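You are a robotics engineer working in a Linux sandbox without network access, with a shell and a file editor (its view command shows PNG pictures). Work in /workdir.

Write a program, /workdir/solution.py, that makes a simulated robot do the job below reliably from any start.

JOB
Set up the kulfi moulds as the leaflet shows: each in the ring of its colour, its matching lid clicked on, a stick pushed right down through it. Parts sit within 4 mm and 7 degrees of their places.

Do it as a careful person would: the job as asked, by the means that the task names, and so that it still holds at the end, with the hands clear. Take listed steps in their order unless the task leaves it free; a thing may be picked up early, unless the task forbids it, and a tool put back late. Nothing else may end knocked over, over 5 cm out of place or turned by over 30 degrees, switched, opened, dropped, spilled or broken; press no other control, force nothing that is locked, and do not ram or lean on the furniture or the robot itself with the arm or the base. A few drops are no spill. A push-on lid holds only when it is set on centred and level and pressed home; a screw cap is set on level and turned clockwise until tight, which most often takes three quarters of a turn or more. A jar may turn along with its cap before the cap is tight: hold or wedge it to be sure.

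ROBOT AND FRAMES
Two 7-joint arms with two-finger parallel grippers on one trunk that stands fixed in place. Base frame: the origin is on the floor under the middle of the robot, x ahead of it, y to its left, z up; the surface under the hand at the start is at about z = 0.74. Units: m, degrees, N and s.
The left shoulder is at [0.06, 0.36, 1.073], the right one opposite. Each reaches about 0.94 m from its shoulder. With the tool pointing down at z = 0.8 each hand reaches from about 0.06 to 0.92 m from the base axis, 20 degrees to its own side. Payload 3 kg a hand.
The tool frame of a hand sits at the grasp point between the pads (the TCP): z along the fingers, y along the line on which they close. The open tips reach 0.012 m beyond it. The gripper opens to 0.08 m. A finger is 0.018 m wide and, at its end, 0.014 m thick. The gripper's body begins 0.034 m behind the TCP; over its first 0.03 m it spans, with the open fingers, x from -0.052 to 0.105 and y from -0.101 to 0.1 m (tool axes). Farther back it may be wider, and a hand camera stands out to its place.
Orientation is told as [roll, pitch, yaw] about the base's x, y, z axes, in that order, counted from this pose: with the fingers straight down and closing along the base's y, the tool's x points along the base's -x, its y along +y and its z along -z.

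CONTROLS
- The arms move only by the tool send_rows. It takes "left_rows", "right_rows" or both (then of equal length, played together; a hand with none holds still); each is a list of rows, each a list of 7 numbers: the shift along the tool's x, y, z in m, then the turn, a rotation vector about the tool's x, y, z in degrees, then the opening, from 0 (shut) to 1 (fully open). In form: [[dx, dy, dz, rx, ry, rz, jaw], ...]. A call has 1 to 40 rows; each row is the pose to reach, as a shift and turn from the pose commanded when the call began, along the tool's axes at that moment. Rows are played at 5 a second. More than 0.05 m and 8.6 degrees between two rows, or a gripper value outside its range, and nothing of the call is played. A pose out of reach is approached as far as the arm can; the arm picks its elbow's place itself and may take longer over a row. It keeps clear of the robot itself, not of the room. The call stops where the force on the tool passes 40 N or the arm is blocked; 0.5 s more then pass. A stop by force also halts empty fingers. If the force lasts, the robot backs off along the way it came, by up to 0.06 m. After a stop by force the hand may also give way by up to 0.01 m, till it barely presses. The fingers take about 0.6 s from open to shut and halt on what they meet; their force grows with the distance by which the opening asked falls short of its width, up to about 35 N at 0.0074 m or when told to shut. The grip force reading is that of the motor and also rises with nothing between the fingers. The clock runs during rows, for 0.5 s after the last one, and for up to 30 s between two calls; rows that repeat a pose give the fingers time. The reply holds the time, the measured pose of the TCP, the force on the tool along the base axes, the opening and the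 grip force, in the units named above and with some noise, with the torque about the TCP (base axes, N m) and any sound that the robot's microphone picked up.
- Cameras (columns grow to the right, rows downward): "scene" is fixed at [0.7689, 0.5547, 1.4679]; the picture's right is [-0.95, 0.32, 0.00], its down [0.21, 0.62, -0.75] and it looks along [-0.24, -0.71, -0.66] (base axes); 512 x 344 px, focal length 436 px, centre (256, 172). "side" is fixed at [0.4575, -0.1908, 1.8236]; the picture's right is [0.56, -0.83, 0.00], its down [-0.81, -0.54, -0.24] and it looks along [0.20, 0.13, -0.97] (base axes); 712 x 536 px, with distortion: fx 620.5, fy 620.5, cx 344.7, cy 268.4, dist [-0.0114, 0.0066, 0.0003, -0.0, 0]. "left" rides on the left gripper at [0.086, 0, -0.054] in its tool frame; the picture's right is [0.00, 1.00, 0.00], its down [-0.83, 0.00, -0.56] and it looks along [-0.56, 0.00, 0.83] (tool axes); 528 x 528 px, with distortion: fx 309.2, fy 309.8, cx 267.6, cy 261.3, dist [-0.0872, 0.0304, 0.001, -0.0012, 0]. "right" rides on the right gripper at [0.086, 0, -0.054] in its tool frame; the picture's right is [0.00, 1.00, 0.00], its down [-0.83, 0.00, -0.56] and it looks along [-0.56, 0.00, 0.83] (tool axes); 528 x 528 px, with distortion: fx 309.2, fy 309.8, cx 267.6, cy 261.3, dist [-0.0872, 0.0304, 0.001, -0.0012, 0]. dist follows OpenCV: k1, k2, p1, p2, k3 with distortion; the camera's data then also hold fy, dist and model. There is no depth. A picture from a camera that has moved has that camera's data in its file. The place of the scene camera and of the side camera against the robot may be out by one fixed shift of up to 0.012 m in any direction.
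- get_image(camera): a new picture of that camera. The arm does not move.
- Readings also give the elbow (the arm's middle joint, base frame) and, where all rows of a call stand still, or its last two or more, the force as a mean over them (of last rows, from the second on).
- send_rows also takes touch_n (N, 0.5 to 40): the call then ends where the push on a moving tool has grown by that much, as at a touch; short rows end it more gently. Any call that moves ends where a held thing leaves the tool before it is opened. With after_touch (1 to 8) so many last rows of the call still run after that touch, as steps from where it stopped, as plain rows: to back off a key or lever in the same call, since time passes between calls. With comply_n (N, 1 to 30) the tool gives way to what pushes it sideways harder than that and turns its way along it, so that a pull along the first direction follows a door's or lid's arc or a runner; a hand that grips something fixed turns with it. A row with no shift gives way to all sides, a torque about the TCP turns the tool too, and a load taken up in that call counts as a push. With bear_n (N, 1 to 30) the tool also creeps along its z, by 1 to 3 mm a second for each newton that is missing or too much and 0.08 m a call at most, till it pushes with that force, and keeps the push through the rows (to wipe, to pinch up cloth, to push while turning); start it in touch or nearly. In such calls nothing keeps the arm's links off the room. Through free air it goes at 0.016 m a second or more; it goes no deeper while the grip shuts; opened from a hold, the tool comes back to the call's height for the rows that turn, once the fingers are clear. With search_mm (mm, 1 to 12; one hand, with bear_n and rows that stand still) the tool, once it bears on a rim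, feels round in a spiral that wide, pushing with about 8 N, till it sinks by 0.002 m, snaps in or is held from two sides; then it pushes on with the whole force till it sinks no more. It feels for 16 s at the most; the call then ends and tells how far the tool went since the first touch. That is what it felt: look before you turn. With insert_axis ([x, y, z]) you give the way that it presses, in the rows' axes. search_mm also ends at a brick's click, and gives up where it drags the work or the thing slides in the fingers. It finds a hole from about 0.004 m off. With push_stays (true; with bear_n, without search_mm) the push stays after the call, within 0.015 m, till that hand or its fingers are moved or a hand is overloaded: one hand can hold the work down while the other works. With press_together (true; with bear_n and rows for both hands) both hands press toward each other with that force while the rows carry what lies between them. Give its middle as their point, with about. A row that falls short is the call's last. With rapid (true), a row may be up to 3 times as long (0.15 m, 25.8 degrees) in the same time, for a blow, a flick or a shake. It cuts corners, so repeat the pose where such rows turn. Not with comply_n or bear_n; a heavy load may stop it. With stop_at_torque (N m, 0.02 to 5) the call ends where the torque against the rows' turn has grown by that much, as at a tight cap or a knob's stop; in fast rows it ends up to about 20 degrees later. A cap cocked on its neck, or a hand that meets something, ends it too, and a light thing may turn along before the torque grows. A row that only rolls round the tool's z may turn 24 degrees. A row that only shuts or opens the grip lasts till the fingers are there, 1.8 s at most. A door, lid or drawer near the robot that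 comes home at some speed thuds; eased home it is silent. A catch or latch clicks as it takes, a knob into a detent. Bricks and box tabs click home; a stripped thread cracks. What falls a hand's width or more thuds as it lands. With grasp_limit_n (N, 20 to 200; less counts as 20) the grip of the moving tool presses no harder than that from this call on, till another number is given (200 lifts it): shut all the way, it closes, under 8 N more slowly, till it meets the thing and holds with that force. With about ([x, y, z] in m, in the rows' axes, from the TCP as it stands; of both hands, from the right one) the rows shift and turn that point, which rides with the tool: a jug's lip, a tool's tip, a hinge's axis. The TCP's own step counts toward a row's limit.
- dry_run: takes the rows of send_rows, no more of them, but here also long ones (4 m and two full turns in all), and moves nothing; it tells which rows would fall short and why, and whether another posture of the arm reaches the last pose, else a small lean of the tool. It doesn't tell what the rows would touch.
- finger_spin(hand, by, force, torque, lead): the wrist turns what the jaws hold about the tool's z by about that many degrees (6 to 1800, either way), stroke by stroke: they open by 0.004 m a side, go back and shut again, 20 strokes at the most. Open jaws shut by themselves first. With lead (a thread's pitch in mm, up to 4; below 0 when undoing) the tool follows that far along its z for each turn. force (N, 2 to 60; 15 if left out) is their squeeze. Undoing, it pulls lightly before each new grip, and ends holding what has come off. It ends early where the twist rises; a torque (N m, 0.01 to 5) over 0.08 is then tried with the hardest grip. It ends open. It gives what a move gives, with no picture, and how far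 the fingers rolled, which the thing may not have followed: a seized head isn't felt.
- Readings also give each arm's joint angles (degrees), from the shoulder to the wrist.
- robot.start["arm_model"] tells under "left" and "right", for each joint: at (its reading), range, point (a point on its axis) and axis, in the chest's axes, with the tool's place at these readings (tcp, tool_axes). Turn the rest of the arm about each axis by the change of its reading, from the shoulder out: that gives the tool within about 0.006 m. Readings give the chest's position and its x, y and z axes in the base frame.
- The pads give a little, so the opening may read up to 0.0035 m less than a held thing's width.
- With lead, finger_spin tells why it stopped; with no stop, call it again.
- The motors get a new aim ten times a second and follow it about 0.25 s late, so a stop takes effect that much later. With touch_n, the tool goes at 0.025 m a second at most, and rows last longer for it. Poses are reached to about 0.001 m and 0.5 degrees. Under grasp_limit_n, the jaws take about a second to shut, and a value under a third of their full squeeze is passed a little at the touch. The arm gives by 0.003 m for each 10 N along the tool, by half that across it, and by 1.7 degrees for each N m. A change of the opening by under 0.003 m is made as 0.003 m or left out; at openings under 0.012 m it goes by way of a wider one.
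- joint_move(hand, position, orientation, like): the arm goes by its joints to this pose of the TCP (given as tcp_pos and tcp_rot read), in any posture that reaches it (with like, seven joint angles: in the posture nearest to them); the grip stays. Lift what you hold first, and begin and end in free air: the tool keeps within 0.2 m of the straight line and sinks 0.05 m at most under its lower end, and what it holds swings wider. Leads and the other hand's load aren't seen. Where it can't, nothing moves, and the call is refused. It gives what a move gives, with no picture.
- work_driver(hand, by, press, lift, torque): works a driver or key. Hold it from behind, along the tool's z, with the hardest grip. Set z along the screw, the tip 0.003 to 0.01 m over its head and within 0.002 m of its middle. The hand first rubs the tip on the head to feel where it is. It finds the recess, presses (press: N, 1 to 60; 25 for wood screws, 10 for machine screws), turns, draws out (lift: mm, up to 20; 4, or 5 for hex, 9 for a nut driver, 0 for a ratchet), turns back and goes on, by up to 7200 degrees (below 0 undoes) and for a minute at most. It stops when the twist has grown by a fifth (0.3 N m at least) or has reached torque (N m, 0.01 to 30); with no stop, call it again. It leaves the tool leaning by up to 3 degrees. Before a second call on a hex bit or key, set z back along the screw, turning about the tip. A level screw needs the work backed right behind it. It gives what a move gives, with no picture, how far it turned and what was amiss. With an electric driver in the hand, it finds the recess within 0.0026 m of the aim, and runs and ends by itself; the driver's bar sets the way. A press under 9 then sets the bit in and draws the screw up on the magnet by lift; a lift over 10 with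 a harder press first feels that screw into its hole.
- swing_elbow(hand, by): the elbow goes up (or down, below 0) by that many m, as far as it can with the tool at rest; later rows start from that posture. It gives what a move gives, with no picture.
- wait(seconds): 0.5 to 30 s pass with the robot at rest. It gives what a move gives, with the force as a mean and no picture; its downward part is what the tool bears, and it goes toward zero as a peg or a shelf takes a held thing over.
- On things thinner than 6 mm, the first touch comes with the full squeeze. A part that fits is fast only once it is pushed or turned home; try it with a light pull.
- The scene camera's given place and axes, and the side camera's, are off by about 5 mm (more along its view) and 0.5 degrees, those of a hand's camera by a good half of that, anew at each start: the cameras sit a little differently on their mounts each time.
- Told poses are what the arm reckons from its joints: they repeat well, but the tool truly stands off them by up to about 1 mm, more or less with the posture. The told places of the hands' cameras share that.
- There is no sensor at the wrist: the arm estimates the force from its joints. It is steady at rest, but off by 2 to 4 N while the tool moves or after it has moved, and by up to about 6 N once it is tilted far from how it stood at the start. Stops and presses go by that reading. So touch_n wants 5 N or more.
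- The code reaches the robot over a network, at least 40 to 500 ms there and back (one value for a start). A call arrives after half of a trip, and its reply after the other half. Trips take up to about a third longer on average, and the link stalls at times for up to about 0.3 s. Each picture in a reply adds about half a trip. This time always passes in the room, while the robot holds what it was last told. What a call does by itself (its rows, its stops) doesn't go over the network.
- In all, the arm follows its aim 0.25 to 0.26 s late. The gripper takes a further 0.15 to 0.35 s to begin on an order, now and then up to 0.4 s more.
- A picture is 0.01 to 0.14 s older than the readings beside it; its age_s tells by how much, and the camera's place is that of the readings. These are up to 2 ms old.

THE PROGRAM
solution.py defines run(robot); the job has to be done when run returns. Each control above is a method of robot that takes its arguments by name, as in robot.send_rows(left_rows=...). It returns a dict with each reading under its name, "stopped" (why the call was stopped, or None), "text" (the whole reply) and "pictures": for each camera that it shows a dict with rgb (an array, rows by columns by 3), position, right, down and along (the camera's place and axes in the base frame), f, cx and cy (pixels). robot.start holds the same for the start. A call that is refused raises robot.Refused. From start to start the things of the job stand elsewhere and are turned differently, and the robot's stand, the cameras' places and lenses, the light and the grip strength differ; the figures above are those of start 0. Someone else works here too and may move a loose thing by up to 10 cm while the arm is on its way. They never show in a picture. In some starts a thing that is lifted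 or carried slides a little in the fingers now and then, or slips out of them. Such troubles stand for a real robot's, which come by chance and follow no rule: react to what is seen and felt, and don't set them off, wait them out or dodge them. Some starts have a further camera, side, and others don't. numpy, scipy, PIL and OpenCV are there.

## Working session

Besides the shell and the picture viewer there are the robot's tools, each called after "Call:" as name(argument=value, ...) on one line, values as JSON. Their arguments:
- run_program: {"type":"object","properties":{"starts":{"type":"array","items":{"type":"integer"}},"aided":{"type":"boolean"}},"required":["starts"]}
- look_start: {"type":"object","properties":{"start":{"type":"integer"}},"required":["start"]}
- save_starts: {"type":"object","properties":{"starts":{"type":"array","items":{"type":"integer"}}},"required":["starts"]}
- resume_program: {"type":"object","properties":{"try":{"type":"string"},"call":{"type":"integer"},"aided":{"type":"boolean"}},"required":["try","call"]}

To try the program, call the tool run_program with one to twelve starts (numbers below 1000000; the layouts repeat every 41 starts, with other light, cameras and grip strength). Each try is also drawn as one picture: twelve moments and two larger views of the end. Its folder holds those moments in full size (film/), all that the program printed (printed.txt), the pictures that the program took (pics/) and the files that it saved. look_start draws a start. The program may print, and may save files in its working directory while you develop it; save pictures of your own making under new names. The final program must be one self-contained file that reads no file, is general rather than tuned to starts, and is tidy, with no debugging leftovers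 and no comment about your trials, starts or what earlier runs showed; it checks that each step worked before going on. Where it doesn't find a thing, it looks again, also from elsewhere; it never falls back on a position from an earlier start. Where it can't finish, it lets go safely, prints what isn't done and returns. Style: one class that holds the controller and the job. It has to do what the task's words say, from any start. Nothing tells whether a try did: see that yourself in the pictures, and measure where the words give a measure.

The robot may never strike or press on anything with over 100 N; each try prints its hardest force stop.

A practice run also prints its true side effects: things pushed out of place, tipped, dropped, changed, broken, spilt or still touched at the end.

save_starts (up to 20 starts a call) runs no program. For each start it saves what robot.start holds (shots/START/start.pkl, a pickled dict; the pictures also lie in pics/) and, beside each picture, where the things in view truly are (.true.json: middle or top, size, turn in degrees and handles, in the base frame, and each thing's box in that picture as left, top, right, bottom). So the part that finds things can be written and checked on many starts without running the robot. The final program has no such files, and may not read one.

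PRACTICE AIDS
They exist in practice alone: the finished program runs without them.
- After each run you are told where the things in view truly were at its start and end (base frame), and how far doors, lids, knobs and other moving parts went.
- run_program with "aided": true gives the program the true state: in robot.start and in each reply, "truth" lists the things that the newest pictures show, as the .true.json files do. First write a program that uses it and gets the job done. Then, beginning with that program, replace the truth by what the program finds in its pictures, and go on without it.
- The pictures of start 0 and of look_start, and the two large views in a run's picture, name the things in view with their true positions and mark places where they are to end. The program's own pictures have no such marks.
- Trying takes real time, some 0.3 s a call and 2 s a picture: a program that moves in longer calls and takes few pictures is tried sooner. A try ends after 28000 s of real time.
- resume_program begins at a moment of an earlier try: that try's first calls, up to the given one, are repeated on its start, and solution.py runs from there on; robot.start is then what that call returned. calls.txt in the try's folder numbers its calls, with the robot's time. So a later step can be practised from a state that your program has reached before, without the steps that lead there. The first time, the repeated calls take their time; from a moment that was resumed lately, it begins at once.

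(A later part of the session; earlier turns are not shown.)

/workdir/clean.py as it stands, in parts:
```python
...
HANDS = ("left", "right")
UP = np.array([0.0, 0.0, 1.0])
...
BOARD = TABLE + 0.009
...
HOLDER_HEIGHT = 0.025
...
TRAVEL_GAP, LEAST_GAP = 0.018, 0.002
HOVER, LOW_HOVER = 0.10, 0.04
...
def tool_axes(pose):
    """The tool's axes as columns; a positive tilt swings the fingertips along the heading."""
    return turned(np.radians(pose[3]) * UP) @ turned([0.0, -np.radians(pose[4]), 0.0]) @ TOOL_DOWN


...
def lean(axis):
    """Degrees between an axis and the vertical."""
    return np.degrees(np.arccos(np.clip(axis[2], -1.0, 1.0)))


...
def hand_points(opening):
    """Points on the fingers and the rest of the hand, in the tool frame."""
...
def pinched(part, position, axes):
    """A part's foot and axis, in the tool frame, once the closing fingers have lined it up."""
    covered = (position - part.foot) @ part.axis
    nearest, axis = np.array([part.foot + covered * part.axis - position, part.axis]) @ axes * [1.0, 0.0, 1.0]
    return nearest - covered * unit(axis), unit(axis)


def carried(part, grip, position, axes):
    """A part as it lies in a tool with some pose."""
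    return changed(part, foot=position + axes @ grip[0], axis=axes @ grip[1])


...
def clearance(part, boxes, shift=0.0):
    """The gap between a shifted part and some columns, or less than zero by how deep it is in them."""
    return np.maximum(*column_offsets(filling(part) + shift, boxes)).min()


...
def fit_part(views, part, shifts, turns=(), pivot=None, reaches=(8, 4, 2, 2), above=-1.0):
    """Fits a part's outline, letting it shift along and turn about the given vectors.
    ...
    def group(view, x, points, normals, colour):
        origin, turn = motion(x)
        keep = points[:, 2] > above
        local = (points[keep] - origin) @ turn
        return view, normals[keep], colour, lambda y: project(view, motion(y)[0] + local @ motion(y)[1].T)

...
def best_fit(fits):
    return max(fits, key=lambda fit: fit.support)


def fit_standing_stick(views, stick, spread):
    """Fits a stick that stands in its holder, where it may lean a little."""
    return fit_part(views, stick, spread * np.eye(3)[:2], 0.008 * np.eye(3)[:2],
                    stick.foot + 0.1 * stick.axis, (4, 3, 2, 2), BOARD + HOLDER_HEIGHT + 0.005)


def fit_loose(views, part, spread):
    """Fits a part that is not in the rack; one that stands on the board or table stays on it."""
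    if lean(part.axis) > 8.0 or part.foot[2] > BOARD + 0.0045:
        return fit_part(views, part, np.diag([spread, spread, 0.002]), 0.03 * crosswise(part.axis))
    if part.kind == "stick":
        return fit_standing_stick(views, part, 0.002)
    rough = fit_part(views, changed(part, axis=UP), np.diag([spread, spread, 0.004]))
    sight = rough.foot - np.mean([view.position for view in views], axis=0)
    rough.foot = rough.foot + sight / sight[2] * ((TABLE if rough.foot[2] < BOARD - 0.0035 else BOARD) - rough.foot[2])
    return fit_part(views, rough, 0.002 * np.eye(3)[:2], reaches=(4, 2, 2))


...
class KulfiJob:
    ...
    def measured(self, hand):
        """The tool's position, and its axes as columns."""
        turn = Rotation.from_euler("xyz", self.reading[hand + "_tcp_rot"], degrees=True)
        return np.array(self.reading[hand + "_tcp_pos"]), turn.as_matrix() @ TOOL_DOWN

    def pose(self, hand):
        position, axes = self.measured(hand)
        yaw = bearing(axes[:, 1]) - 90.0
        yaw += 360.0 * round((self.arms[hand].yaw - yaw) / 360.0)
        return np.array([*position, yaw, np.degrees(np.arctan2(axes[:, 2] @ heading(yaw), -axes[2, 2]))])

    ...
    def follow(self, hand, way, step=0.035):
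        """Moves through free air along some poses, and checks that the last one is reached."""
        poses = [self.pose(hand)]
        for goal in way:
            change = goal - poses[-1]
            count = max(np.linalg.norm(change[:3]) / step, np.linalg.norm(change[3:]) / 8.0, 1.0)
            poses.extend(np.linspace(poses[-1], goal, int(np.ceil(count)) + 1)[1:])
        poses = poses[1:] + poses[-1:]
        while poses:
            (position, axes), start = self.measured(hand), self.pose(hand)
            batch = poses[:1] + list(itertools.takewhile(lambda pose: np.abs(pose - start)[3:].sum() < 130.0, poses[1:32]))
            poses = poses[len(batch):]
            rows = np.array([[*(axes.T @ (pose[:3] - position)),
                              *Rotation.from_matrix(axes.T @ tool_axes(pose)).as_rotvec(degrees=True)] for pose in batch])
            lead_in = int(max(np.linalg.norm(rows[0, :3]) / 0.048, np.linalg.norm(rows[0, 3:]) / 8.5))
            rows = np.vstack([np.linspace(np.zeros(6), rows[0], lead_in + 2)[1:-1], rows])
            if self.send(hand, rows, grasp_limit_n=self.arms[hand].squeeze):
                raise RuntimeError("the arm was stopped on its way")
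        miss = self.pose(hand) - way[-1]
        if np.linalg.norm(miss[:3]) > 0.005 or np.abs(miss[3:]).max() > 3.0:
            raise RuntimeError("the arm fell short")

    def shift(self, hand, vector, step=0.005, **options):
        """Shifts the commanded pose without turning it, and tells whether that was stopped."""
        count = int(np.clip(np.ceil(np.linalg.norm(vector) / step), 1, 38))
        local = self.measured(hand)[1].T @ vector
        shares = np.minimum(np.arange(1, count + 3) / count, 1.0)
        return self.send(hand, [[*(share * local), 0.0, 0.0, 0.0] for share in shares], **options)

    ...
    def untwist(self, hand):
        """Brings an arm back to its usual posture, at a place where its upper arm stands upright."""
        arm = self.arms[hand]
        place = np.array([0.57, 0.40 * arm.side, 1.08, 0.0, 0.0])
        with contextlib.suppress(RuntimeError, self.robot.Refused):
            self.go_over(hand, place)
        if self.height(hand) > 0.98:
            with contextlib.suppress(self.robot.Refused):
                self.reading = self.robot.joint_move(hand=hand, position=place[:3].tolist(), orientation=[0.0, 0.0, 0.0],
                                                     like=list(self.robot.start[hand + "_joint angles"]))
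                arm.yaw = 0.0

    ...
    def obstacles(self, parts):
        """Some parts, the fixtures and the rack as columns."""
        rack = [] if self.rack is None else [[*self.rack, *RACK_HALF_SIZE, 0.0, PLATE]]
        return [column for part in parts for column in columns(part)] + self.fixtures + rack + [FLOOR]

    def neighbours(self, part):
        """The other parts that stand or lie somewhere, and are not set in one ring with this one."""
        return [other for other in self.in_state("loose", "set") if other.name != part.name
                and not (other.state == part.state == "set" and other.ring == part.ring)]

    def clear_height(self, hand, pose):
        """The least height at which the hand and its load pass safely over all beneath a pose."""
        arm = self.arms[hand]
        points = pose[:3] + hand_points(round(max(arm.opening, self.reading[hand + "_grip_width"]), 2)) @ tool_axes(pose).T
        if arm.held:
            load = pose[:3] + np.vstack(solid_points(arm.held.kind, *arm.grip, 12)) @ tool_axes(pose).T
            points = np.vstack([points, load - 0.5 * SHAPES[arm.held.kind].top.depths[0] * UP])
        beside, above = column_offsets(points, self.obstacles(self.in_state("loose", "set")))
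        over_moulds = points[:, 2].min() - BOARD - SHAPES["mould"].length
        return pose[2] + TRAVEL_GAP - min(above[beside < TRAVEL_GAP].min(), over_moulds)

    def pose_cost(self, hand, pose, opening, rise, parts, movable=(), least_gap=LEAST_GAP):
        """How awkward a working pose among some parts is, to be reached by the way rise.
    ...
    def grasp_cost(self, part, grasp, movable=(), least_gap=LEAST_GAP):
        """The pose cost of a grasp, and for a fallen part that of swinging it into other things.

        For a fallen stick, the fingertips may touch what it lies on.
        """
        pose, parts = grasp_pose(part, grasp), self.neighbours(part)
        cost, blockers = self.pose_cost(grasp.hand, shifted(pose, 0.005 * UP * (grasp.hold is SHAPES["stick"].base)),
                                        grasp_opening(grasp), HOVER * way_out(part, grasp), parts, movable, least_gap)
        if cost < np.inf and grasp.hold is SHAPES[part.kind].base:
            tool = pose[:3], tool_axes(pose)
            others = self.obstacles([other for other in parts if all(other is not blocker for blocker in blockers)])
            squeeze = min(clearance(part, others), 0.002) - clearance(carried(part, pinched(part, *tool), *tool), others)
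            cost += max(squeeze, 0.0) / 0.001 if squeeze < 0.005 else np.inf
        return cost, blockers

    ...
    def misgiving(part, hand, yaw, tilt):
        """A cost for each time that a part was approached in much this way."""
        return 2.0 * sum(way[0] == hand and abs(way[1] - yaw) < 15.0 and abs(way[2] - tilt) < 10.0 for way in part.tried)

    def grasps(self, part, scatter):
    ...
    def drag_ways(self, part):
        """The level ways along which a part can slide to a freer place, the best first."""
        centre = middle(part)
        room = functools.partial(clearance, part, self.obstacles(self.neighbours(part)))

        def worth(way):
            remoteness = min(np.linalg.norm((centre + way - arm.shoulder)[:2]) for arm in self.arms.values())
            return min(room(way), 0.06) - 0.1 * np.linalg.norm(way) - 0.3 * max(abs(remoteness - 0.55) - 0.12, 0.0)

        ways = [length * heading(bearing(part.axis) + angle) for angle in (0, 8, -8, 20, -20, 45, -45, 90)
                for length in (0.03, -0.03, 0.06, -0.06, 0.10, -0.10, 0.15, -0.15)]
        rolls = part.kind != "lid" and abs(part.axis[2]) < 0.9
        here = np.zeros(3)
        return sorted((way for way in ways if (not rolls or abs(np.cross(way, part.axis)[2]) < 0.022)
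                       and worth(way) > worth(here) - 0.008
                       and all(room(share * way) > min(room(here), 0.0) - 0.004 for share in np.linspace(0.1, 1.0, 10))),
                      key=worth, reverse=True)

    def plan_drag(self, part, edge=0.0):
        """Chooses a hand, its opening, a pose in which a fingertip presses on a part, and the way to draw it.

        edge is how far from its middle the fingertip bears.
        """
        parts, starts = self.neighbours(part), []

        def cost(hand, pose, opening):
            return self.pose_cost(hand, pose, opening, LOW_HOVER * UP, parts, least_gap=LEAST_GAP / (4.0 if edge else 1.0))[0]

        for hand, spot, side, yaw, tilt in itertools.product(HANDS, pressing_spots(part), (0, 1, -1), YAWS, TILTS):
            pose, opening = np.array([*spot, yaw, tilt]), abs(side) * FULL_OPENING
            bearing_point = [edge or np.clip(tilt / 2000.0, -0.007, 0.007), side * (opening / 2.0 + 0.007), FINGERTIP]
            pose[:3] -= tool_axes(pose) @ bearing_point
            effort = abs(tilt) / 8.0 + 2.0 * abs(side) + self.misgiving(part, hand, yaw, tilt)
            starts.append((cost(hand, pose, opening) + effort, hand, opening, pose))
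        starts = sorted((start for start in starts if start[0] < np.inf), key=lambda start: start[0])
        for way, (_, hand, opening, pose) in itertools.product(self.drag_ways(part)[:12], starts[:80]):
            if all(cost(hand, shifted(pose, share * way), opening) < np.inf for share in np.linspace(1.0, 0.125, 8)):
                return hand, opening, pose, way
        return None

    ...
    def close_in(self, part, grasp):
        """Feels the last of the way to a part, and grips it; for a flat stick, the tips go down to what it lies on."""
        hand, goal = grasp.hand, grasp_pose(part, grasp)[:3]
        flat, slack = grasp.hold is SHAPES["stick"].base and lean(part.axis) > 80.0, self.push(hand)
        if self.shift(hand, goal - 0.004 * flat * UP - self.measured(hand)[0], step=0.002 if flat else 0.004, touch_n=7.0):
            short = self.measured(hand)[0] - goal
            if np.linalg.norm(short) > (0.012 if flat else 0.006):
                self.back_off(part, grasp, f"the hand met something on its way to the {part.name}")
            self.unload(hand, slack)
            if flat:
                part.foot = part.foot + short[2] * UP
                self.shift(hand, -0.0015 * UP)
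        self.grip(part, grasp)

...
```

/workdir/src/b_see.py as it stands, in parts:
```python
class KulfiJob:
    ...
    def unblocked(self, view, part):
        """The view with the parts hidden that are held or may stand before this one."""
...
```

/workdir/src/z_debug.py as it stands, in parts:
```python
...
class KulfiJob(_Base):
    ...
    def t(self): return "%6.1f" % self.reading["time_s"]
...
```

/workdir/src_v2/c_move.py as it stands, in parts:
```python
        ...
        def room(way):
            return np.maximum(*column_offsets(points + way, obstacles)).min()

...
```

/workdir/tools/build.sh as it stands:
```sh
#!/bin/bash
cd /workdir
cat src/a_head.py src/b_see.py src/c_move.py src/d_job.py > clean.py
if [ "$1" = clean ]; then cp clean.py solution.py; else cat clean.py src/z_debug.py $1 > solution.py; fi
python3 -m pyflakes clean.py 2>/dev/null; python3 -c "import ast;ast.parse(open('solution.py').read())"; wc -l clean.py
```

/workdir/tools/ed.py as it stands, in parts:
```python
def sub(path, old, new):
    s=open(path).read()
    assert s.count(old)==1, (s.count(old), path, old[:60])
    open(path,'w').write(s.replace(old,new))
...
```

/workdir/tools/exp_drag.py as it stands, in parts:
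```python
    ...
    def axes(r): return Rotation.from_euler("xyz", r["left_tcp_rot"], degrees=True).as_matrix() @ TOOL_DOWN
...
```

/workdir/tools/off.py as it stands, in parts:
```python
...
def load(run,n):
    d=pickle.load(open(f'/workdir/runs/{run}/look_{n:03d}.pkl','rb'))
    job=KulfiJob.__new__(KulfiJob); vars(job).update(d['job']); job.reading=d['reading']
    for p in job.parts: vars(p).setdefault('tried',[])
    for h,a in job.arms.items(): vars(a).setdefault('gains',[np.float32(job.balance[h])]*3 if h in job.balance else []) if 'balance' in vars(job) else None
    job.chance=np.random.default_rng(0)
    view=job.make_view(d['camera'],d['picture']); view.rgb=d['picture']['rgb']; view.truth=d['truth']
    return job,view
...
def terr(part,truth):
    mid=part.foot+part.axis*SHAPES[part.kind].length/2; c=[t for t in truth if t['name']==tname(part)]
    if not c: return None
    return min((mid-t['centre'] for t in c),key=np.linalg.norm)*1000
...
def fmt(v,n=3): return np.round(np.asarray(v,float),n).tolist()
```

```bash
cd /workdir; sed -n 300,560p src/d_job.py; cat src/z_debug.py src/y_inject.py
```

```text
        """The middle of the opening at which a part's foot enters."""
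        base = self.beneath(part)
        if base is None:
            return self.ring_centres(self.rack)[part.ring]
        return base.foot + SHAPES[base.kind].length * base.axis

    def feel_grip(self, hand, view, near):
        """Measures how the held part sits between the fingers.

        A stick's tip only stands out well enough to be used when it is near its opening.
        """
        arm, part = self.arms[hand], self.arms[hand].held
        across, closing, along = view.tool.T
        if part.kind == "stick":
            slid = changed(part, foot=part.foot - stick_slide(view, part) * part.axis)
            fitted = fit_part([view], slid, [0.0005 * closing], [0.005 * across], view.tcp, (6, 4, 2, 2))
            swing = turned(np.radians(stick_swing(view, fitted.foot) * near) * closing)
            fitted.foot, fitted.axis = view.tcp + swing @ (fitted.foot - view.tcp), swing @ fitted.axis
        else:
            fitted = best_fit(fit_part([view], changed(part, foot=part.foot - slide * part.axis),
                                       [0.001 * across, 0.0005 * closing, 0.003 * along], [0.04 * closing],
                                       view.tcp, (12, 8, 4, 2, 2))
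                              for slide in np.arange(-0.007, arm.grasp.depth, 0.007))
        if fitted.support < 0.35:
            raise RuntimeError(f"the {part.name} could not be made out in the fingers")
        self.note_grip(hand, fitted, view.tcp, view.tool)

    def fit_seated(self, views, part, play=1.0, reaches=(6, 4, 2, 2)):
        """Fits a part that stands in the rack, where it can lean and rise by some play."""
        above = self.entry(part)[2] + 0.003 if part.kind == "stick" else PLATE + 0.012
        return fit_part([self.unblocked(view, part) for view in views], part, np.diag([0.001, 0.001, 0.0004 * play]),
                        0.02 * play * np.eye(3)[:2], self.ring_centres(self.rack)[part.ring], reaches, above)

    def sight_entry(self, view, part):
        """Measures the opening for a held part; false if it is not where it was."""
        base = self.beneath(part)
        if base is None:
            return self.fit_rack([without(view, self.in_state("held", "set"))], (8, 4, 2, 2))
        return self.note(base, self.fit_seated([view], base), 0.4) and lean(base.axis) < ASKEW

    def line_up(self, hand, part):
        """Brings the held part upright just over its opening."""
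        arm = self.arms[hand]
        yaw = self.best_placing(hand, part, arm.grip)[1]
        self.travel(hand, holding_pose(arm.grip, self.entry(part) + SHAPES[part.kind].hover * UP, yaw))
        view = self.look(hand)
        self.feel_grip(hand, view, near=False)
        if not self.sight_entry(view, part):
            self.inspect()
            raise RuntimeError(f"the place for the {part.name} was not as expected")
        for _ in range(4):
            self.follow(hand, [holding_pose(arm.grip, self.entry(part) + 0.007 * UP, yaw)], step=0.015)
            self.feel_grip(hand, self.look(hand), near=True)
            offset = (self.entry(part) - part.foot) * [1.0, 1.0, 0.0]
            if np.linalg.norm(offset) < 0.002 and lean(part.axis) < 2.0:
                if np.linalg.norm(offset) > 0.0004:
                    self.shift(hand, offset)
                return
        raise RuntimeError(f"the {part.name} could not be lined up")

    def snapped(self):
        return "snap" in self.reading.get("heard", "")

    def bear_down(self, hand, part, home, slack):
        """Presses step by step till a lid snaps or a stick stands on the bottom, with the tool at the height home."""
        for _ in range(14):
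            if part.kind == "lid" and self.snapped():
                break
            height, force = self.height(hand), self.push(hand)
            stopped = self.shift(hand, -np.clip(height - home - 0.002, 0.003, 0.045) * UP,
                                 step=0.001 if part.kind == "lid" else 0.004)
            stalled = height - self.height(hand) < 0.0008 and self.push(hand) > force + 2.0
            if stopped or self.push(hand) - slack > 31.0 or part.kind == "stick" and stalled and height < home + 0.003:
                break
        snapped, left = self.snapped(), self.height(hand) - home
        self.unload(hand, slack)
        if part.kind == "stick":
            return abs(left) < 0.003
        return snapped or part.state != "held" and abs(left) < 0.0017

    def install(self, hand, part):
        """Sets the held part in its place, presses it home and lets go."""
        shape = SHAPES[part.kind]
        self.line_up(hand, part)
        slack = self.push(hand)
        self.shift(hand, (shape.entered - 0.008 - part.foot[2]) * UP, step=0.004, touch_n=6.0)
        entered = part.foot[2] < shape.entered or self.snapped()
        if not entered or part.kind == "stick" and abs(stick_swing(self.look(hand), self.entry(part)) - 1.0) > 3.5:
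            self.shift(hand, (self.entry(part)[2] + 0.012 - part.foot[2]) * UP)
            raise RuntimeError(f"the {part.name} did not enter")
        home = part.kind == "mould" or self.bear_down(hand, part, self.height(hand) + shape.seat - part.foot[2], slack)
        self.release(hand, shape.top.release)
        self.shift(hand, 0.07 * UP, step=0.015)
        if not home:
            raise RuntimeError(f"the {part.name} is not surely home")
        if not self.sits([self.look(hand)], part):
            part.state = "set"
            self.inspect()

    def is_entered(self, part):
        """Whether a part stands upright in its own opening."""
        return (np.linalg.norm(part.foot[:2] - self.seat(part)[:2]) < SEAT_TOLERANCE and lean(part.axis) < 8.0
                and part.foot[2] < SHAPES[part.kind].entered + 0.004)

    def press_home(self, part):
        """Presses on the top of a lid or stick that is in its opening, with the fingers shut."""
        top, length = part.foot + SHAPES[part.kind].length * part.axis, SHAPES[part.kind].length
        parts = [other for other in self.neighbours(part) if other.ring != part.ring]
        poses = [np.array([*(top + FINGERTIP * UP + 0.004 * heading(yaw) * (part.kind == "stick")), yaw, 0.0])
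                 for yaw in YAWS]
        hand, pose = min(itertools.product(HANDS, poses),
                         key=lambda way: self.pose_cost(*way, 0.0, 0.07 * UP, parts)[0] + 0.7 * self.arms[way[0]].parked)
        self.arms[hand].opening = 0.0
        self.travel(hand, shifted(pose, 0.03 * UP))
        home, slack = self.seat(part)[2] + length + FINGERTIP, self.push(hand)
        self.shift(hand, (home - 0.004 - self.height(hand)) * UP, step=0.004, touch_n=6.0)
        pressed = self.bear_down(hand, part, home, slack)
        self.shift(hand, 0.04 * UP, step=0.01)
        if not pressed:
            part.state, part.jammed = "lost", part.kind == "lid"
            raise RuntimeError(f"the {part.name} did not go home")
        part.foot, part.axis, part.state = self.seat(part), UP, "set"

    def sits(self, views, part):
        """Whether the views show a part in its place; it counts as set if so, and else as lost."""
        fitted = self.fit_seated(views, changed(part, foot=self.seat(part), axis=UP))
        offset = middle(fitted) - self.seat(part) - SHAPES[part.kind].length / 2.0 * UP
        good = (np.linalg.norm(offset[:2]) < SEAT_TOLERANCE and abs(offset[2]) < 0.0035 and lean(fitted.axis) < 7.0
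                and self.note(part, fitted, 0.47))
        part.state = "set" if good else "lost"
        return good

    def stack(self, ring):
        """The parts that are set in a ring, from the bottom up."""
        return [part for part in self.in_state("set") if part.ring == ring]

    def leans(self, views, ring):
        """Whether the views show a ring's stack askew; its parts get their poses accordingly."""
        stack, centre = self.stack(ring), self.ring_centres(self.rack)[ring]
        for part in stack:
            part.foot, part.axis = self.seat(part), UP
        if not stack:
            return False
        witness = stack[:2][-1]
        guesses = [changed(witness, foot=centre + (witness.foot[2] - PLATE) * axis, axis=axis)
                   for axis in [UP] + [unit(UP + 0.22 * heading(yaw)) for yaw in range(0, 360, 45)]]
        fitted = best_fit(self.fit_seated(views, guess, 6.0, (10, 8, 6, 4, 2, 2)) for guess in guesses)
        if fitted.support < 0.45 or lean(fitted.axis) < ASKEW:
            return False
        for part in stack:
            part.foot = fitted.foot + (SHAPES[part.kind].seat - SHAPES[witness.kind].seat) * fitted.axis
            part.axis = fitted.axis
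        return True

    def straighten(self, ring):
        """Grips the top of a stack that is askew in its ring, and stands it upright."""
        part = self.stack(ring)[-1]
        grasp = self.plan(part, []) or self.plan_closely(part, [])
        if grasp is None:
            self.put_aside()
            raise RuntimeError(f"no free hand can straighten the {part.name}")
        hand = grasp.hand
        self.arms[hand].opening = grasp_opening(grasp)
        self.travel(hand, shifted(grasp_pose(part, grasp), LOW_HOVER * part.axis))
        try:
            self.close_in(part, grasp)
            self.follow(hand, [holding_pose(self.arms[hand].grip, self.seat(part), grasp.yaw)], step=0.003)
        finally:
            self.release(hand, grasp.hold.release)
            part.state = "set"
            self.shift(hand, 0.07 * UP, step=0.015)

    # ---------------------------------------------------------------- the job

    def inspect(self):
        """Measures the rack anew, straightens what is askew in it, and checks the top of each stack."""
        rings = range(len(self.order))
        for rounds_left in (3, 2, 1, 0):
            views = self.measure_rack(self.nearer_hand(self.rack))
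            askew = [ring for ring in rings if self.leans(views, ring)]
            if not askew or not rounds_left:
                break
            for ring in askew:
                self.attempt(self.straighten, ring)
        for ring in rings:
            for part in reversed(self.stack(ring)):
                if self.sits(views, part):
                    break

    def next_part(self):
        """The part to see to: a lost one first, and else the next in the leaflet's order."""
        due = [part for part in self.in_state("lost", "loose", "held")
               if part.steps < MAX_STEPS and part.stuck_at != len(self.in_state("set"))]
        ready = [part for part in due if not self.beneath(part) or self.beneath(part).state == "set"]
        lost = [part for part in due if part.state == "lost" and not self.holder()]
        return (lost + ready + [None])[0]

    def advance(self, part):
        """Takes the next step that brings a part nearer to its place."""
        hand = self.holder()
        arm = self.arms.get(hand)
        if arm and (arm.held is not part or arm.setbacks > 2):
            self.put_aside()
        elif part.state == "lost":
            self.search(part)
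        elif part.state == "loose" and (not self.is_entered(part) or part.jammed):
            self.fetch(part)
        elif part.state == "loose" and part.kind == "mould":
            part.state = "set"
        elif part.state == "loose":
            self.press_home(part)
        elif arm.grasp.hold is SHAPES[part.kind].base and can_pass(part.kind, arm.grip):
            self.hand_over()
        elif arm.grasp.hold is SHAPES[part.kind].top and self.best_placing(hand, part, arm.grip)[0] < np.inf:
            self.install(hand, part)
        else:
            self.put_aside()

    def attempt(self, action, *arguments):
        """Carries out an action, and tells whether it went without a setback."""
        try:
            action(*arguments)
            return True
        except (RuntimeError, self.robot.Refused) as setback:
            print(f"Setback: {setback}")
            for arm in self.arms.values():
                arm.setbacks += 1
            return False

    def set_up(self):
        """Works through the parts, and again after each inspection that finds something amiss."""
        for _ in range(3):
            while self.next_part():
                part = self.next_part()
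                part.steps += 1
                self.attempt(self.advance, part)
            self.attempt(self.put_aside)
            if self.attempt(self.inspect) and not self.in_state("lost", "loose"):
                return
            for part in self.in_state("lost", "loose"):
                if part.steps:
                    part.state, part.steps, part.stuck_at = "lost", MAX_STEPS // 2, None

    def run(self):
        if self.attempt(self.survey) or self.attempt(self.survey):
            self.set_up()
        self.attempt(self.put_aside)
        for hand in HANDS:
            self.attempt(self.park, hand)
        missing = [part.name for part in self.parts if part.state != "set"] if self.parts else ["everything"]
        print("Not done: " + ", ".join(missing) if missing else "All six moulds are set up.")


def run(robot):
    KulfiJob(robot).run()


# ======================================================================= development wrapper
import pickle as _pickle, time as _time, traceback as _tb, builtins as _bi
_Base = KulfiJob
_LOG = open("log.txt", "w")
def _log(*a): _bi.print(*a, file=_LOG, flush=True)
def _r(v, n=4): return np.round(np.asarray(v, float), n).tolist()
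_fit_part = fit_part
_last = {}
def fit_part(views, part, *a, **k):
    f = _fit_part(views, part, *a, **k); _last["support"] = f.support; _last["best"] = max(_last.get("best", 0), f.support); return f
_swing = stick_swing
def stick_swing(view, tip):
    a = _swing(view, tip); _log("SWING %.1f" % a); return a
class KulfiJob(_Base):
    _n = 0; _truth = None; _drops = {}; _inject = None
    def t(self): return "%6.1f" % self.reading["time_s"]
    def send(self, hand, rows, **options):
        try:
            return super().send(hand, rows, **options)
        finally:
            r = self.reading
            held = self.arms[hand].held
            _log(self.t(), " send", hand[0], len(rows), _r(self.pose(hand)[:3]), _r(self.pose(hand)[3:], 1), "F", r[hand + "_contact_force"], "w", r[hand + "_grip_width"], r[hand + "_grasp_force"],
                  "q", _r(r[hand + "_joint angles"], 0), ("foot %s" % _r(held.foot)) if held else "", options.get("touch_n", ""), ("STOP " + r["stopped"][:110]) if r["stopped"] else "", ("HEARD " + r["heard"]) if "heard" in r else "")
    def look(self, camera):
        reply = self.robot.get_image(camera=camera)
        self._truth = reply.get("truth")
        self._n += 1
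        state = dict(camera=camera, picture=reply["pictures"][camera], truth=self._truth, reading={k: v for k, v in self.reading.items() if k not in ("pictures", "truth")},
                     job={k: v for k, v in vars(self).items() if k not in ("robot", "reading", "_truth", "side_views")})
        _pickle.dump(state, open("look_%03d.pkl" % self._n, "wb"))
        _log(self.t(), " look", self._n, camera)
        return self.make_view(camera, reply["pictures"][camera])
    def err(self, part):
        if not self._truth or part.foot is None: return ""
        name = {"mould": part.colour + " mould", "lid": part.colour + " mould lid", "stick": "bamboo stick"}[part.kind]
        c = [t for t in self._truth if t["name"] == name]
        if not c: return "(no truth)"
        t = min(c, key=lambda t: np.linalg.norm(middle(part) - t["centre"]))
        return "err %s true tilt %s" % (_r((middle(part) - t["centre"]) * 1000, 1), t["tilt"])
    def desc(self, p): return "%s %s %s lean %.0f az %.0f %s" % (p.name, p.state, None if p.foot is None else _r(middle(p)), lean(p.axis), bearing(p.axis), self.err(p))
    def measure_rack(self, hand, e=None):
        v = super().measure_rack(hand, e); e = self.arms[hand].camera_error
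        _log("RACK", hand, _r(e[:3] * 1000, 2), _r(np.degrees(e[3:]), 2), "rack", _r(self.rack)); return v
    def survey(self):
        try: super().survey()
        finally:
            for p in self.parts: _log("SURVEY", self.desc(p))
    def plan(self, part, movable, scatter=0.0):
        t = _time.time(); g = super().plan(part, movable, scatter)
        if g is None: _log("PLAN", part.name, "NONE %.1fs" % (_time.time() - t)); return None
        _log("PLAN", part.name, g.hand, "top" if g.hold is SHAPES[part.kind].top else "BASE", "depth", g.depth, "aside", g.aside, "yaw %.0f tilt %.0f pitch %.0f" % (g.yaw, g.tilt, g.pitch), "rev" if g.reverse else "", [b.name for b in g.blockers] or "", "%.1fs" % (_time.time() - t)); return g
    def plan_drag(self, part, edge=0.0):
        t = _time.time(); p = super().plan_drag(part, edge)
        _log("DRAG", edge, self.desc(part), p and (p[0], p[1], _r(p[2]), _r(p[3])), "%.1fs" % (_time.time() - t)); return p
    def park(self, hand):
        q = self.reading[hand + "_joint angles"]; was = self.arms[hand].parked
        try: super().park(hand)
        finally:
            if not was: _log(self.t(), "PARKED", hand, _r(q, 0), "->", _r(self.reading[hand + "_joint angles"], 0), _r(self.pose(hand)), self.reading["stopped"] or "", "JM" if "joint" in self.reading["text"][:80] else "")
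    def untwist(self, hand):
        q = self.reading[hand + "_joint angles"]
        try: super().untwist(hand)
        finally: _log(self.t(), "UNTWISTED", hand, _r(q, 0), "->", _r(self.reading[hand + "_joint angles"], 0))
    def sight(self, hand, part):
        before = {p.name: (p.state, p.foot) for p in self.parts}
        try: ok = None; ok = super().sight(hand, part)
        finally: _log("SIGHT", ok, "support %.2f" % _last.get("support", -1), self.desc(part))
        for p in self.parts:
            s, f = before[p.name]
            if s != p.state or (f is not None and np.linalg.norm(f - p.foot) > 0.006):
                _log("  CHANGED", s, None if f is None else _r(f), "->", self.desc(p))
        return ok
    def sight_offered(self, part, views):
        _last["best"] = 0
        try: super().sight_offered(part, views)
        finally: _log("OFFERED", len(views), "support %.2f" % _last["best"], self.desc(part))
    def search(self, part):
        t = _time.time()
        try: super().search(part)
        finally: _log("SEARCHED", self.desc(part), "%.0fs" % (_time.time() - t))
    def feel_grip(self, hand, view, near):
        arm = self.arms[hand]; g = arm.grip; _last["best"] = 0
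        try: super().feel_grip(hand, view, near)
        finally:
            _log("GRIP", arm.held.name, "support %.2f" % _last["best"], "dfoot", _r((arm.grip[0] - g[0]) * 1000, 1), "dpitch %.1f" % (pitch(arm.grip[1]) - pitch(g[1])), "lean %.1f" % lean(arm.held.axis), self.err(arm.held))
    def sight_entry(self, view, part):
        e = self.entry(part); ok = super().sight_entry(view, part); b = self.beneath(part)
        _log("ENTRY", part.name, ok, _r(self.entry(part)), "moved", _r((self.entry(part) - e) * 1000, 1), ("support %.2f " % _last["support"] + self.err(b)) if b else ""); return ok
    def sits(self, views, part):
        ok = super().sits(views, part)
        _log("SITS", part.name, ok, "support %.2f" % _last["support"], None if part.foot is None else _r((part.foot - self.seat(part)) * 1000, 1), "lean %.1f" % lean(part.axis), self.err(part)); return ok
    def bear_down(self, hand, part, home, slack):
        ok = super().bear_down(hand, part, home, slack); _log("BORE", part.name, ok, "home %.4f" % home); return ok
    def leans(self, views, ring):
        _last["best"] = 0; r = super().leans(views, ring)
        if r: _log("LEANS", "support %.2f" % _last["best"], [self.desc(p) for p in self.stack(ring)][:2])
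        return r
    def straighten(self, ring):
        _log("STRAIGHTEN", self.stack(ring)[-1].name); super().straighten(ring)
    def swap_stick(self, part):
        r = super().swap_stick(part)
        if r: _log("SWAPPED", part.name)
        return r
    def put_aside(self):
        if self.holder(): _log("ASIDE", self.arms[self.holder()].held.name)
        super().put_aside()
    def hand_over(self):
        _log("HANDOVER"); super().hand_over()
    def press_home(self, part):
        _log("PRESS_HOME", self.desc(part)); super().press_home(part)
    def attempt(self, action, *arguments):
        def logged(*a):
            try: action(*a)
            except (RuntimeError, self.robot.Refused) as e:
                _log(self.t(), "SETBACK", e); raise
            except Exception:
                _log("CRASH", _tb.format_exc()); raise
        return super().attempt(logged, *arguments)
    def run(self):
        t = _time.time(); super().run(); _log(self.t(), "END", [p.name for p in self.parts if p.state != "set"], "%.0fs real" % (_time.time() - t))


# ======================================================================= practice: own drops
_Logged = KulfiJob
class KulfiJob(_Logged):
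    P = {"mould": 0.15, "lid": 0.12, "stick": 0.4}
    _rng = None; _left = None
    def grip(self, part, grasp):
        super().grip(part, grasp)
        cls = KulfiJob
        if cls._rng is None: cls._rng = np.random.default_rng(int(abs(self.robot.start["left_tcp_pos"][0]) * 1e4) + SEED)
        first = part.name not in self._drops; self._drops[part.name] = 1
        first = first and not any(p.stuck_at is not None and p.state != "set" for p in self.parts)
        cls._left = cls._rng.uniform(0.02, 0.19) + (0.05 if part.kind == "stick" else 0) if first and cls._rng.random() < self.P[part.kind] else None
    def send(self, hand, rows, **options):
        cls, arm = KulfiJob, self.arms[hand]
        if self.reading["time_s"] > 1500:
            _log(self.t(), "END CUTOFF", [p.name for p in self.parts if p.state != "set"]); raise SystemExit
        if arm.held and cls._left is not None and "touch_n" not in options:
            rows = np.array(rows, float)
            path = np.cumsum(np.linalg.norm(np.diff(np.vstack([np.zeros(3), rows[:, :3]]), axis=0), axis=1))
            if path[-1] > cls._left:
                k = int(np.argmax(path > cls._left)); cls._left = None
                wide = min(1.0, (self.reading[hand + "_grip_width"] + 0.012) / 0.08)
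                out = [[*map(float, row), 0.0 if i < k - 1 else wide] for i, row in enumerate(rows[:k + 2])]
                out += out[-1:] * 3
                self.reading = self.robot.send_rows(**{hand + "_rows": out})
                _log(self.t(), "DROPPED", arm.held.name, _r(self.pose(hand)))
                return super().send(hand, np.zeros((5, 6)))
            cls._left -= path[-1]
        return super().send(hand, rows, **options)
    def run(self):
        try: super().run()
        except SystemExit: pass
SEED = 1
```

```bash
cd /workdir; cat tools/off.py tools/ed.py tools/summ.sh; ls runs | tail -30; ls runs/022_start60 | head; grep -n "SIGHT False" runs/022_*/log.txt runs/022_*/*/log.txt 2>/dev/null | head -30
```

```text
import sys,pickle,json,time,glob,os,copy
sys.path.insert(0,'/workdir/tools'); from sheet import sheet
exec(open('/workdir/clean.py').read())
def load(run,n):
    d=pickle.load(open(f'/workdir/runs/{run}/look_{n:03d}.pkl','rb'))
    job=KulfiJob.__new__(KulfiJob); vars(job).update(d['job']); job.reading=d['reading']
    for p in job.parts: vars(p).setdefault('tried',[])
    for h,a in job.arms.items(): vars(a).setdefault('gains',[np.float32(job.balance[h])]*3 if h in job.balance else []) if 'balance' in vars(job) else None
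    job.chance=np.random.default_rng(0)
    view=job.make_view(d['camera'],d['picture']); view.rgb=d['picture']['rgb']; view.truth=d['truth']
    return job,view
def bgr(view): return cv2.cvtColor(view.rgb,cv2.COLOR_RGB2BGR)
def grey(m): return cv2.cvtColor(np.clip(m*255,0,255).astype(np.uint8),cv2.COLOR_GRAY2BGR)
def draw(im,view,part,col=(255,255,255)):
    for q in project(view,outline(view,part.kind,part.foot,part.axis)[0]): cv2.circle(im,tuple(np.round(q*4).astype(int)),2,col,-1,cv2.LINE_AA,2)
    return im
def tname(part): return {"mould": part.colour + " mould", "lid": part.colour + " mould lid", "stick": "bamboo stick"}[part.kind]
def terr(part,truth):
    mid=part.foot+part.axis*SHAPES[part.kind].length/2; c=[t for t in truth if t['name']==tname(part)]
    if not c: return None
    return min((mid-t['centre'] for t in c),key=np.linalg.norm)*1000
def loadmany(run,ns,state=None):
    job,_=load(run,state or ns[-1]); views=[]
    for n in ns:
        d=pickle.load(open(f'/workdir/runs/{run}/look_{n:03d}.pkl','rb')); job.reading=d['reading']
        v=job.make_view(d['camera'],d['picture']); v.rgb=d['picture']['rgb']; v.truth=d['truth']; views.append(v)
    return job,views
LAB={'purple':(200,0,140),'pink':(200,150,255),'red':(0,0,255),'yellow':(0,230,255),'green':(0,200,0),'blue':(255,100,0)}
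def labels(view):
    im=np.zeros(view.hidden.shape+(3,),np.uint8)
    for c,col in LAB.items(): im[view.masks[c]>0]=col
    return im
def fmt(v,n=3): return np.round(np.asarray(v,float),n).tolist()
def sub(path, old, new):
    s=open(path).read()
    assert s.count(old)==1, (s.count(old), path, old[:60])
    open(path,'w').write(s.replace(old,new))
A,B,C,D,Z=['/workdir/src/'+n for n in ('a_head.py','b_see.py','c_move.py','d_job.py','z_debug.py')]
#!/bin/bash
for d in /workdir/runs/$1; do echo "== $(basename $d)"; grep "SETBACK\|SEARCHED\|DRAG\|HANDOVER\|ASIDE\|LEANS\|STRAIGHTEN\|SWAPPED\|DROPPED\|END\|CRASH\|PRESS_HOME\|BASE\|NONE" $d/log.txt | sed "s/ring's //; s/slipped out of the fingers/slipped/" | cut -c1-${2:-150}; done
016_start42
016_start43
016_start44
016_start45
017_start42
018_start42
019_start46
019_start47
019_start48
019_start49
019_start50
019_start51
019_start52
019_start53
019_start54
019_start55
019_start56
019_start57
022_start47
022_start55
022_start58
022_start59
022_start60
022_start61
022_start62
022_start63
022_start64
022_start65
022_start66
022_start67
calls.txt
film
film.png
log.txt
look_001.pkl
look_002.pkl
look_003.pkl
look_004.pkl
look_005.pkl
look_006.pkl
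runs/022_start55/log.txt:53:SIGHT False support 0.80 green ring's mould lost [0.652, 0.3441, 0.7865] lean 0 az 0 err [-90.0, 46.1, 18.5] true tilt 84
runs/022_start60/log.txt:53:SIGHT False support 0.84 green ring's mould lost [0.6263, 0.2404, 0.7865] lean 0 az 0 err [-88.7, 48.4, 18.5] true tilt 84
runs/022_start60/log.txt:608:SIGHT False support 0.34 purple ring's stick lost [0.7634, -0.0403, 0.8115] lean 0 az 99 err [-2.6, -0.3, 0.5] true tilt 0
runs/022_start63/log.txt:330:SIGHT False support 0.78 pink ring's lid loose [0.7696, -0.1735, 0.7617] lean 0 az 0 (no truth)
runs/022_start65/log.txt:389:SIGHT False support 0.36 green ring's stick lost [0.8125, -0.2591, 0.8115] lean 0 az 180 err [-3.5, 0.9, 0.5] true tilt 0
runs/022_start65/log.txt:438:SIGHT False support 0.31 yellow ring's stick lost [0.8132, -0.2183, 0.8115] lean 0 az -164 err [-2.8, 1.7, 0.5] true tilt 0
runs/022_start66/log.txt:53:SIGHT False support 0.82 green ring's mould lost [0.701, 0.2968, 0.7865] lean 0 az 0 err [-103.0, 29.8, 18.5] true tilt 84
```

```bash
cd /workdir; cp -r src src_v5; cat > tools/t_stick.py <<'EOF'
exec(open('/workdir/tools/off.py').read())
import re
def fit2(views, stick, spread, reaches):
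    return fit_part(views, stick, spread * np.eye(3)[:2], 0.008 * np.eye(3)[:2],
                    stick.foot + 0.1 * stick.axis, reaches, BOARD + HOLDER_HEIGHT + 0.005)
rows=[]
for run in sorted(glob.glob('/workdir/runs/022_*')):
    lines=open(run+'/log.txt').read().split('\n')
    for i,l in enumerate(lines):
        m=re.match(r"SIGHT \w+ support \S+ (\w+ ring's stick)",l)
        if not m: continue
        k=[j for j in range(i) if ' look ' in lines[j]][-1]
        n=int(lines[k].split()[2])
        job,view=load(os.path.basename(run),n)
        part=[p for p in job.parts if p.name==m.group(1)][0]
        if part.state!='loose' or lean(part.axis)>8: continue
        view=job.unblocked(view,part)
        out=[]
        for reaches in ((4,3,2,2),(10,6,4,2,2)):
            f=fit2([view],part,0.002,reaches); e=terr(f,view.truth)
            out.append((f.support,np.linalg.norm(e[:2]) if e is not None else -1))
        e0=terr(part,view.truth)
        rows.append([np.linalg.norm(e0[:2]) if e0 is not None else -1,*out[0],*out[1]])
        if out[0][0]<0.55 or abs(out[0][1]-out[1][1])>0.7: print(os.path.basename(run),n,fmt(rows[-1],2))
rows=np.array(rows); print(len(rows), fmt(rows.mean(0),2), fmt(rows.max(0),2), fmt(rows.min(0),2))
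EOF
python3 tools/t_stick.py
```

```text
022_start59 71 [2.18, 0.59, 2.03, 0.59, 0.58]
022_start59 77 [0.88, 0.76, 0.17, 0.7, 1.57]
022_start60 93 [2.24, 0.52, 2.71, 0.93, 0.24]
022_start60 94 [2.71, 0.4, 2.59, 1.0, 0.65]
022_start60 111 [2.66, 0.34, 2.27, 0.83, 0.71]
022_start61 89 [2.02, 0.93, 2.69, 0.97, 1.46]
022_start61 95 [1.78, 1.0, 0.94, 0.89, 2.77]
022_start62 100 [2.23, 0.52, 0.84, 0.76, 0.54]
022_start65 71 [3.32, 0.45, 3.6, 0.69, 1.03]
022_start65 72 [3.6, 0.36, 3.61, 0.87, 1.11]
022_start65 82 [3.23, 0.31, 3.58, 0.66, 1.14]
022_start65 86 [1.41, 0.96, 1.18, 0.76, 0.44]
022_start65 92 [2.53, 0.79, 2.42, 0.69, 1.33]
148 [1.38, 0.87, 0.93, 0.89, 0.82] [3.6, 1.0, 3.61, 1.0, 2.77] [0.08, 0.31, 0.08, 0.55, 0.07]
```

```bash
cd /workdir; python3 - <<'EOF'
exec(open('tools/ed.py').read())
sub(A,'''def fit_standing_stick(views, stick, spread):
    """Fits a stick that stands in its holder, where it may lean a little."""
    return fit_part(views, stick, spread * np.eye(3)[:2], 0.008 * np.eye(3)[:2],
                    stick.foot + 0.1 * stick.axis, (4, 3, 2, 2), BOARD + HOLDER_HEIGHT + 0.005)
''','''def fit_standing_stick(views, stick, spread, reaches=(4, 3, 2, 2)):
    """Fits a stick that stands in its holder, where it may lean a little."""
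    return fit_part(views, stick, spread * np.eye(3)[:2], 0.008 * np.eye(3)[:2],
                    stick.foot + 0.1 * stick.axis, reaches, BOARD + HOLDER_HEIGHT + 0.005)
''')
sub(A,'''        return fit_standing_stick(views, part, 0.002)
''','''        return best_fit(fit_standing_stick(views, part, 0.002, reaches) for reaches in ((4, 3, 2, 2), (10, 6, 4, 2, 2)))
''')
EOF
tools/build.sh clean; awk 'length>120{print FILENAME":"FNR": "length}' src/[a-d]_*.py
```

```text
1896 clean.py
src/c_move.py:62: 123
src/c_move.py:65: 122
src/c_move.py:112: 121
src/c_move.py:202: 123
src/c_move.py:245: 121
src/c_move.py:260: 121
src/c_move.py:334: 121
src/c_move.py:345: 126
src/d_job.py:208: 123
src/d_job.py:411: 121
```

```bash
cd /workdir; python3 - <<'EOF'
exec(open('tools/ed.py').read())
sub(C,'''            batch = poses[:1] + list(itertools.takewhile(lambda pose: np.abs(pose - start)[3:].sum() < 130.0, poses[1:32]))
            poses = poses[len(batch):]
            rows = np.array([[*(axes.T @ (pose[:3] - position)),
                              *Rotation.from_matrix(axes.T @ tool_axes(pose)).as_rotvec(degrees=True)] for pose in batch])
''','''            batch = [poses[0], *itertools.takewhile(lambda pose: np.abs(pose - start)[3:].sum() < 130.0, poses[1:32])]
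            poses = poses[len(batch):]
            turns = Rotation.from_matrix([axes.T @ tool_axes(pose) for pose in batch]).as_rotvec(degrees=True)
            rows = np.hstack([(np.array(batch)[:, :3] - position) @ axes, turns])
''')
sub(C,'''                self.reading = self.robot.joint_move(hand=hand, position=place[:3].tolist(), orientation=[0.0, 0.0, 0.0],
''','''                self.reading = self.robot.joint_move(hand=hand, position=place[:3].tolist(), orientation=[0.0] * 3,
''')
sub(C,'''        points = pose[:3] + hand_points(round(max(arm.opening, self.reading[hand + "_grip_width"]), 2)) @ tool_axes(pose).T
''','''        opening = round(max(arm.opening, self.reading[hand + "_grip_width"]), 2)
        points = pose[:3] + hand_points(opening) @ tool_axes(pose).T
''')
sub(C,'''            tool = pose[:3], tool_axes(pose)
            others = self.obstacles([other for other in parts if all(other is not blocker for blocker in blockers)])
            squeeze = min(clearance(part, others), 0.002) - clearance(carried(part, pinched(part, *tool), *tool), others)
''','''            tool = pose[:3], tool_axes(pose)
            swung = carried(part, pinched(part, *tool), *tool)
            others = self.obstacles([other for other in parts if all(other is not blocker for blocker in blockers)])
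            squeeze = min(clearance(part, others), 0.002) - clearance(swung, others)
''')
sub(C,'''        return 2.0 * sum(way[0] == hand and abs(way[1] - yaw) < 15.0 and abs(way[2] - tilt) < 10.0 for way in part.tried)
''','''        return 2.0 * sum(old_hand == hand and abs(old_yaw - yaw) < 15.0 and abs(old_tilt - tilt) < 10.0
                         for old_hand, old_yaw, old_tilt in part.tried)
''')
sub(C,'''        rolls = part.kind != "lid" and abs(part.axis[2]) < 0.9
        here = np.zeros(3)
        return sorted((way for way in ways if (not rolls or abs(np.cross(way, part.axis)[2]) < 0.022)
                       and worth(way) > worth(here) - 0.008
                       and all(room(share * way) > min(room(here), 0.0) - 0.004 for share in np.linspace(0.1, 1.0, 10))),
                      key=worth, reverse=True)
''','''        if part.kind != "lid" and abs(part.axis[2]) < 0.9:
            ways = [way for way in ways if abs(np.cross(way, part.axis)[2]) < 0.022]
        least_worth, least_room = worth(np.zeros(3)) - 0.008, min(room(np.zeros(3)), 0.0) - 0.004
        return sorted((way for way in ways if worth(way) > least_worth
                       and all(room(share * way) > least_room for share in np.linspace(0.1, 1.0, 10))),
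                      key=worth, reverse=True)
''')
sub(C,'''        """The level ways along which a part can slide to a freer place, the best first."""
''','''        """The level ways along which a part can slide, without rolling, to a freer place; the best first."""
''')
sub(C,'''        parts, starts = self.neighbours(part), []

        def cost(hand, pose, opening):
            return self.pose_cost(hand, pose, opening, LOW_HOVER * UP, parts, least_gap=LEAST_GAP / (4.0 if edge else 1.0))[0]
''','''        parts, least_gap, starts = self.neighbours(part), LEAST_GAP / (4.0 if edge else 1.0), []

        def cost(hand, pose, opening):
            return self.pose_cost(hand, pose, opening, LOW_HOVER * UP, parts, least_gap=least_gap)[0]
''')
sub(D,'''        if self.shift(hand, goal - 0.004 * flat * UP - self.measured(hand)[0], step=0.002 if flat else 0.004, touch_n=7.0):
''','''        rest = goal - 0.004 * flat * UP - self.measured(hand)[0]
        if self.shift(hand, rest, step=0.002 if flat else 0.004, touch_n=7.0):
''')
sub(D,'''        hand, pose = min(itertools.product(HANDS, poses),
                         key=lambda way: self.pose_cost(*way, 0.0, 0.07 * UP, parts)[0] + 0.7 * self.arms[way[0]].parked)
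''','''        hand, pose = min(itertools.product(HANDS, poses), key=lambda way: (
            self.pose_cost(*way, 0.0, 0.07 * UP, parts)[0] + 0.7 * self.arms[way[0]].parked))
''')
EOF
tools/build.sh clean; awk 'length>120{print FILENAME":"FNR": "length}' src/[a-d]_*.py
python3 - <<'EOF'
import ast,re
s=open('/workdir/clean.py').read(); t=ast.parse(s)
names=set()
for n in ast.walk(t):
    if isinstance(n,ast.FunctionDef): names.add(n.name)
for n in t.body:
    if isinstance(n,ast.Assign):
        for x in ast.walk(n.targets[0]):
            if isinstance(x,ast.Name): names.add(x.id)
for n in sorted(names):
    if len(re.findall(r'\b'+n+r'\b',s))<2: print('unused',n)
EOF
python3 -m pyflakes --version
```

```text
1900 clean.py
unused __init__
python3.13: No module named pyflakes
```

```bash
cd /workdir; sed -i 's/^SEED = .*/SEED = 2/' src/y_inject.py; tools/build.sh src/y_inject.py
```

```text
1900 clean.py
```

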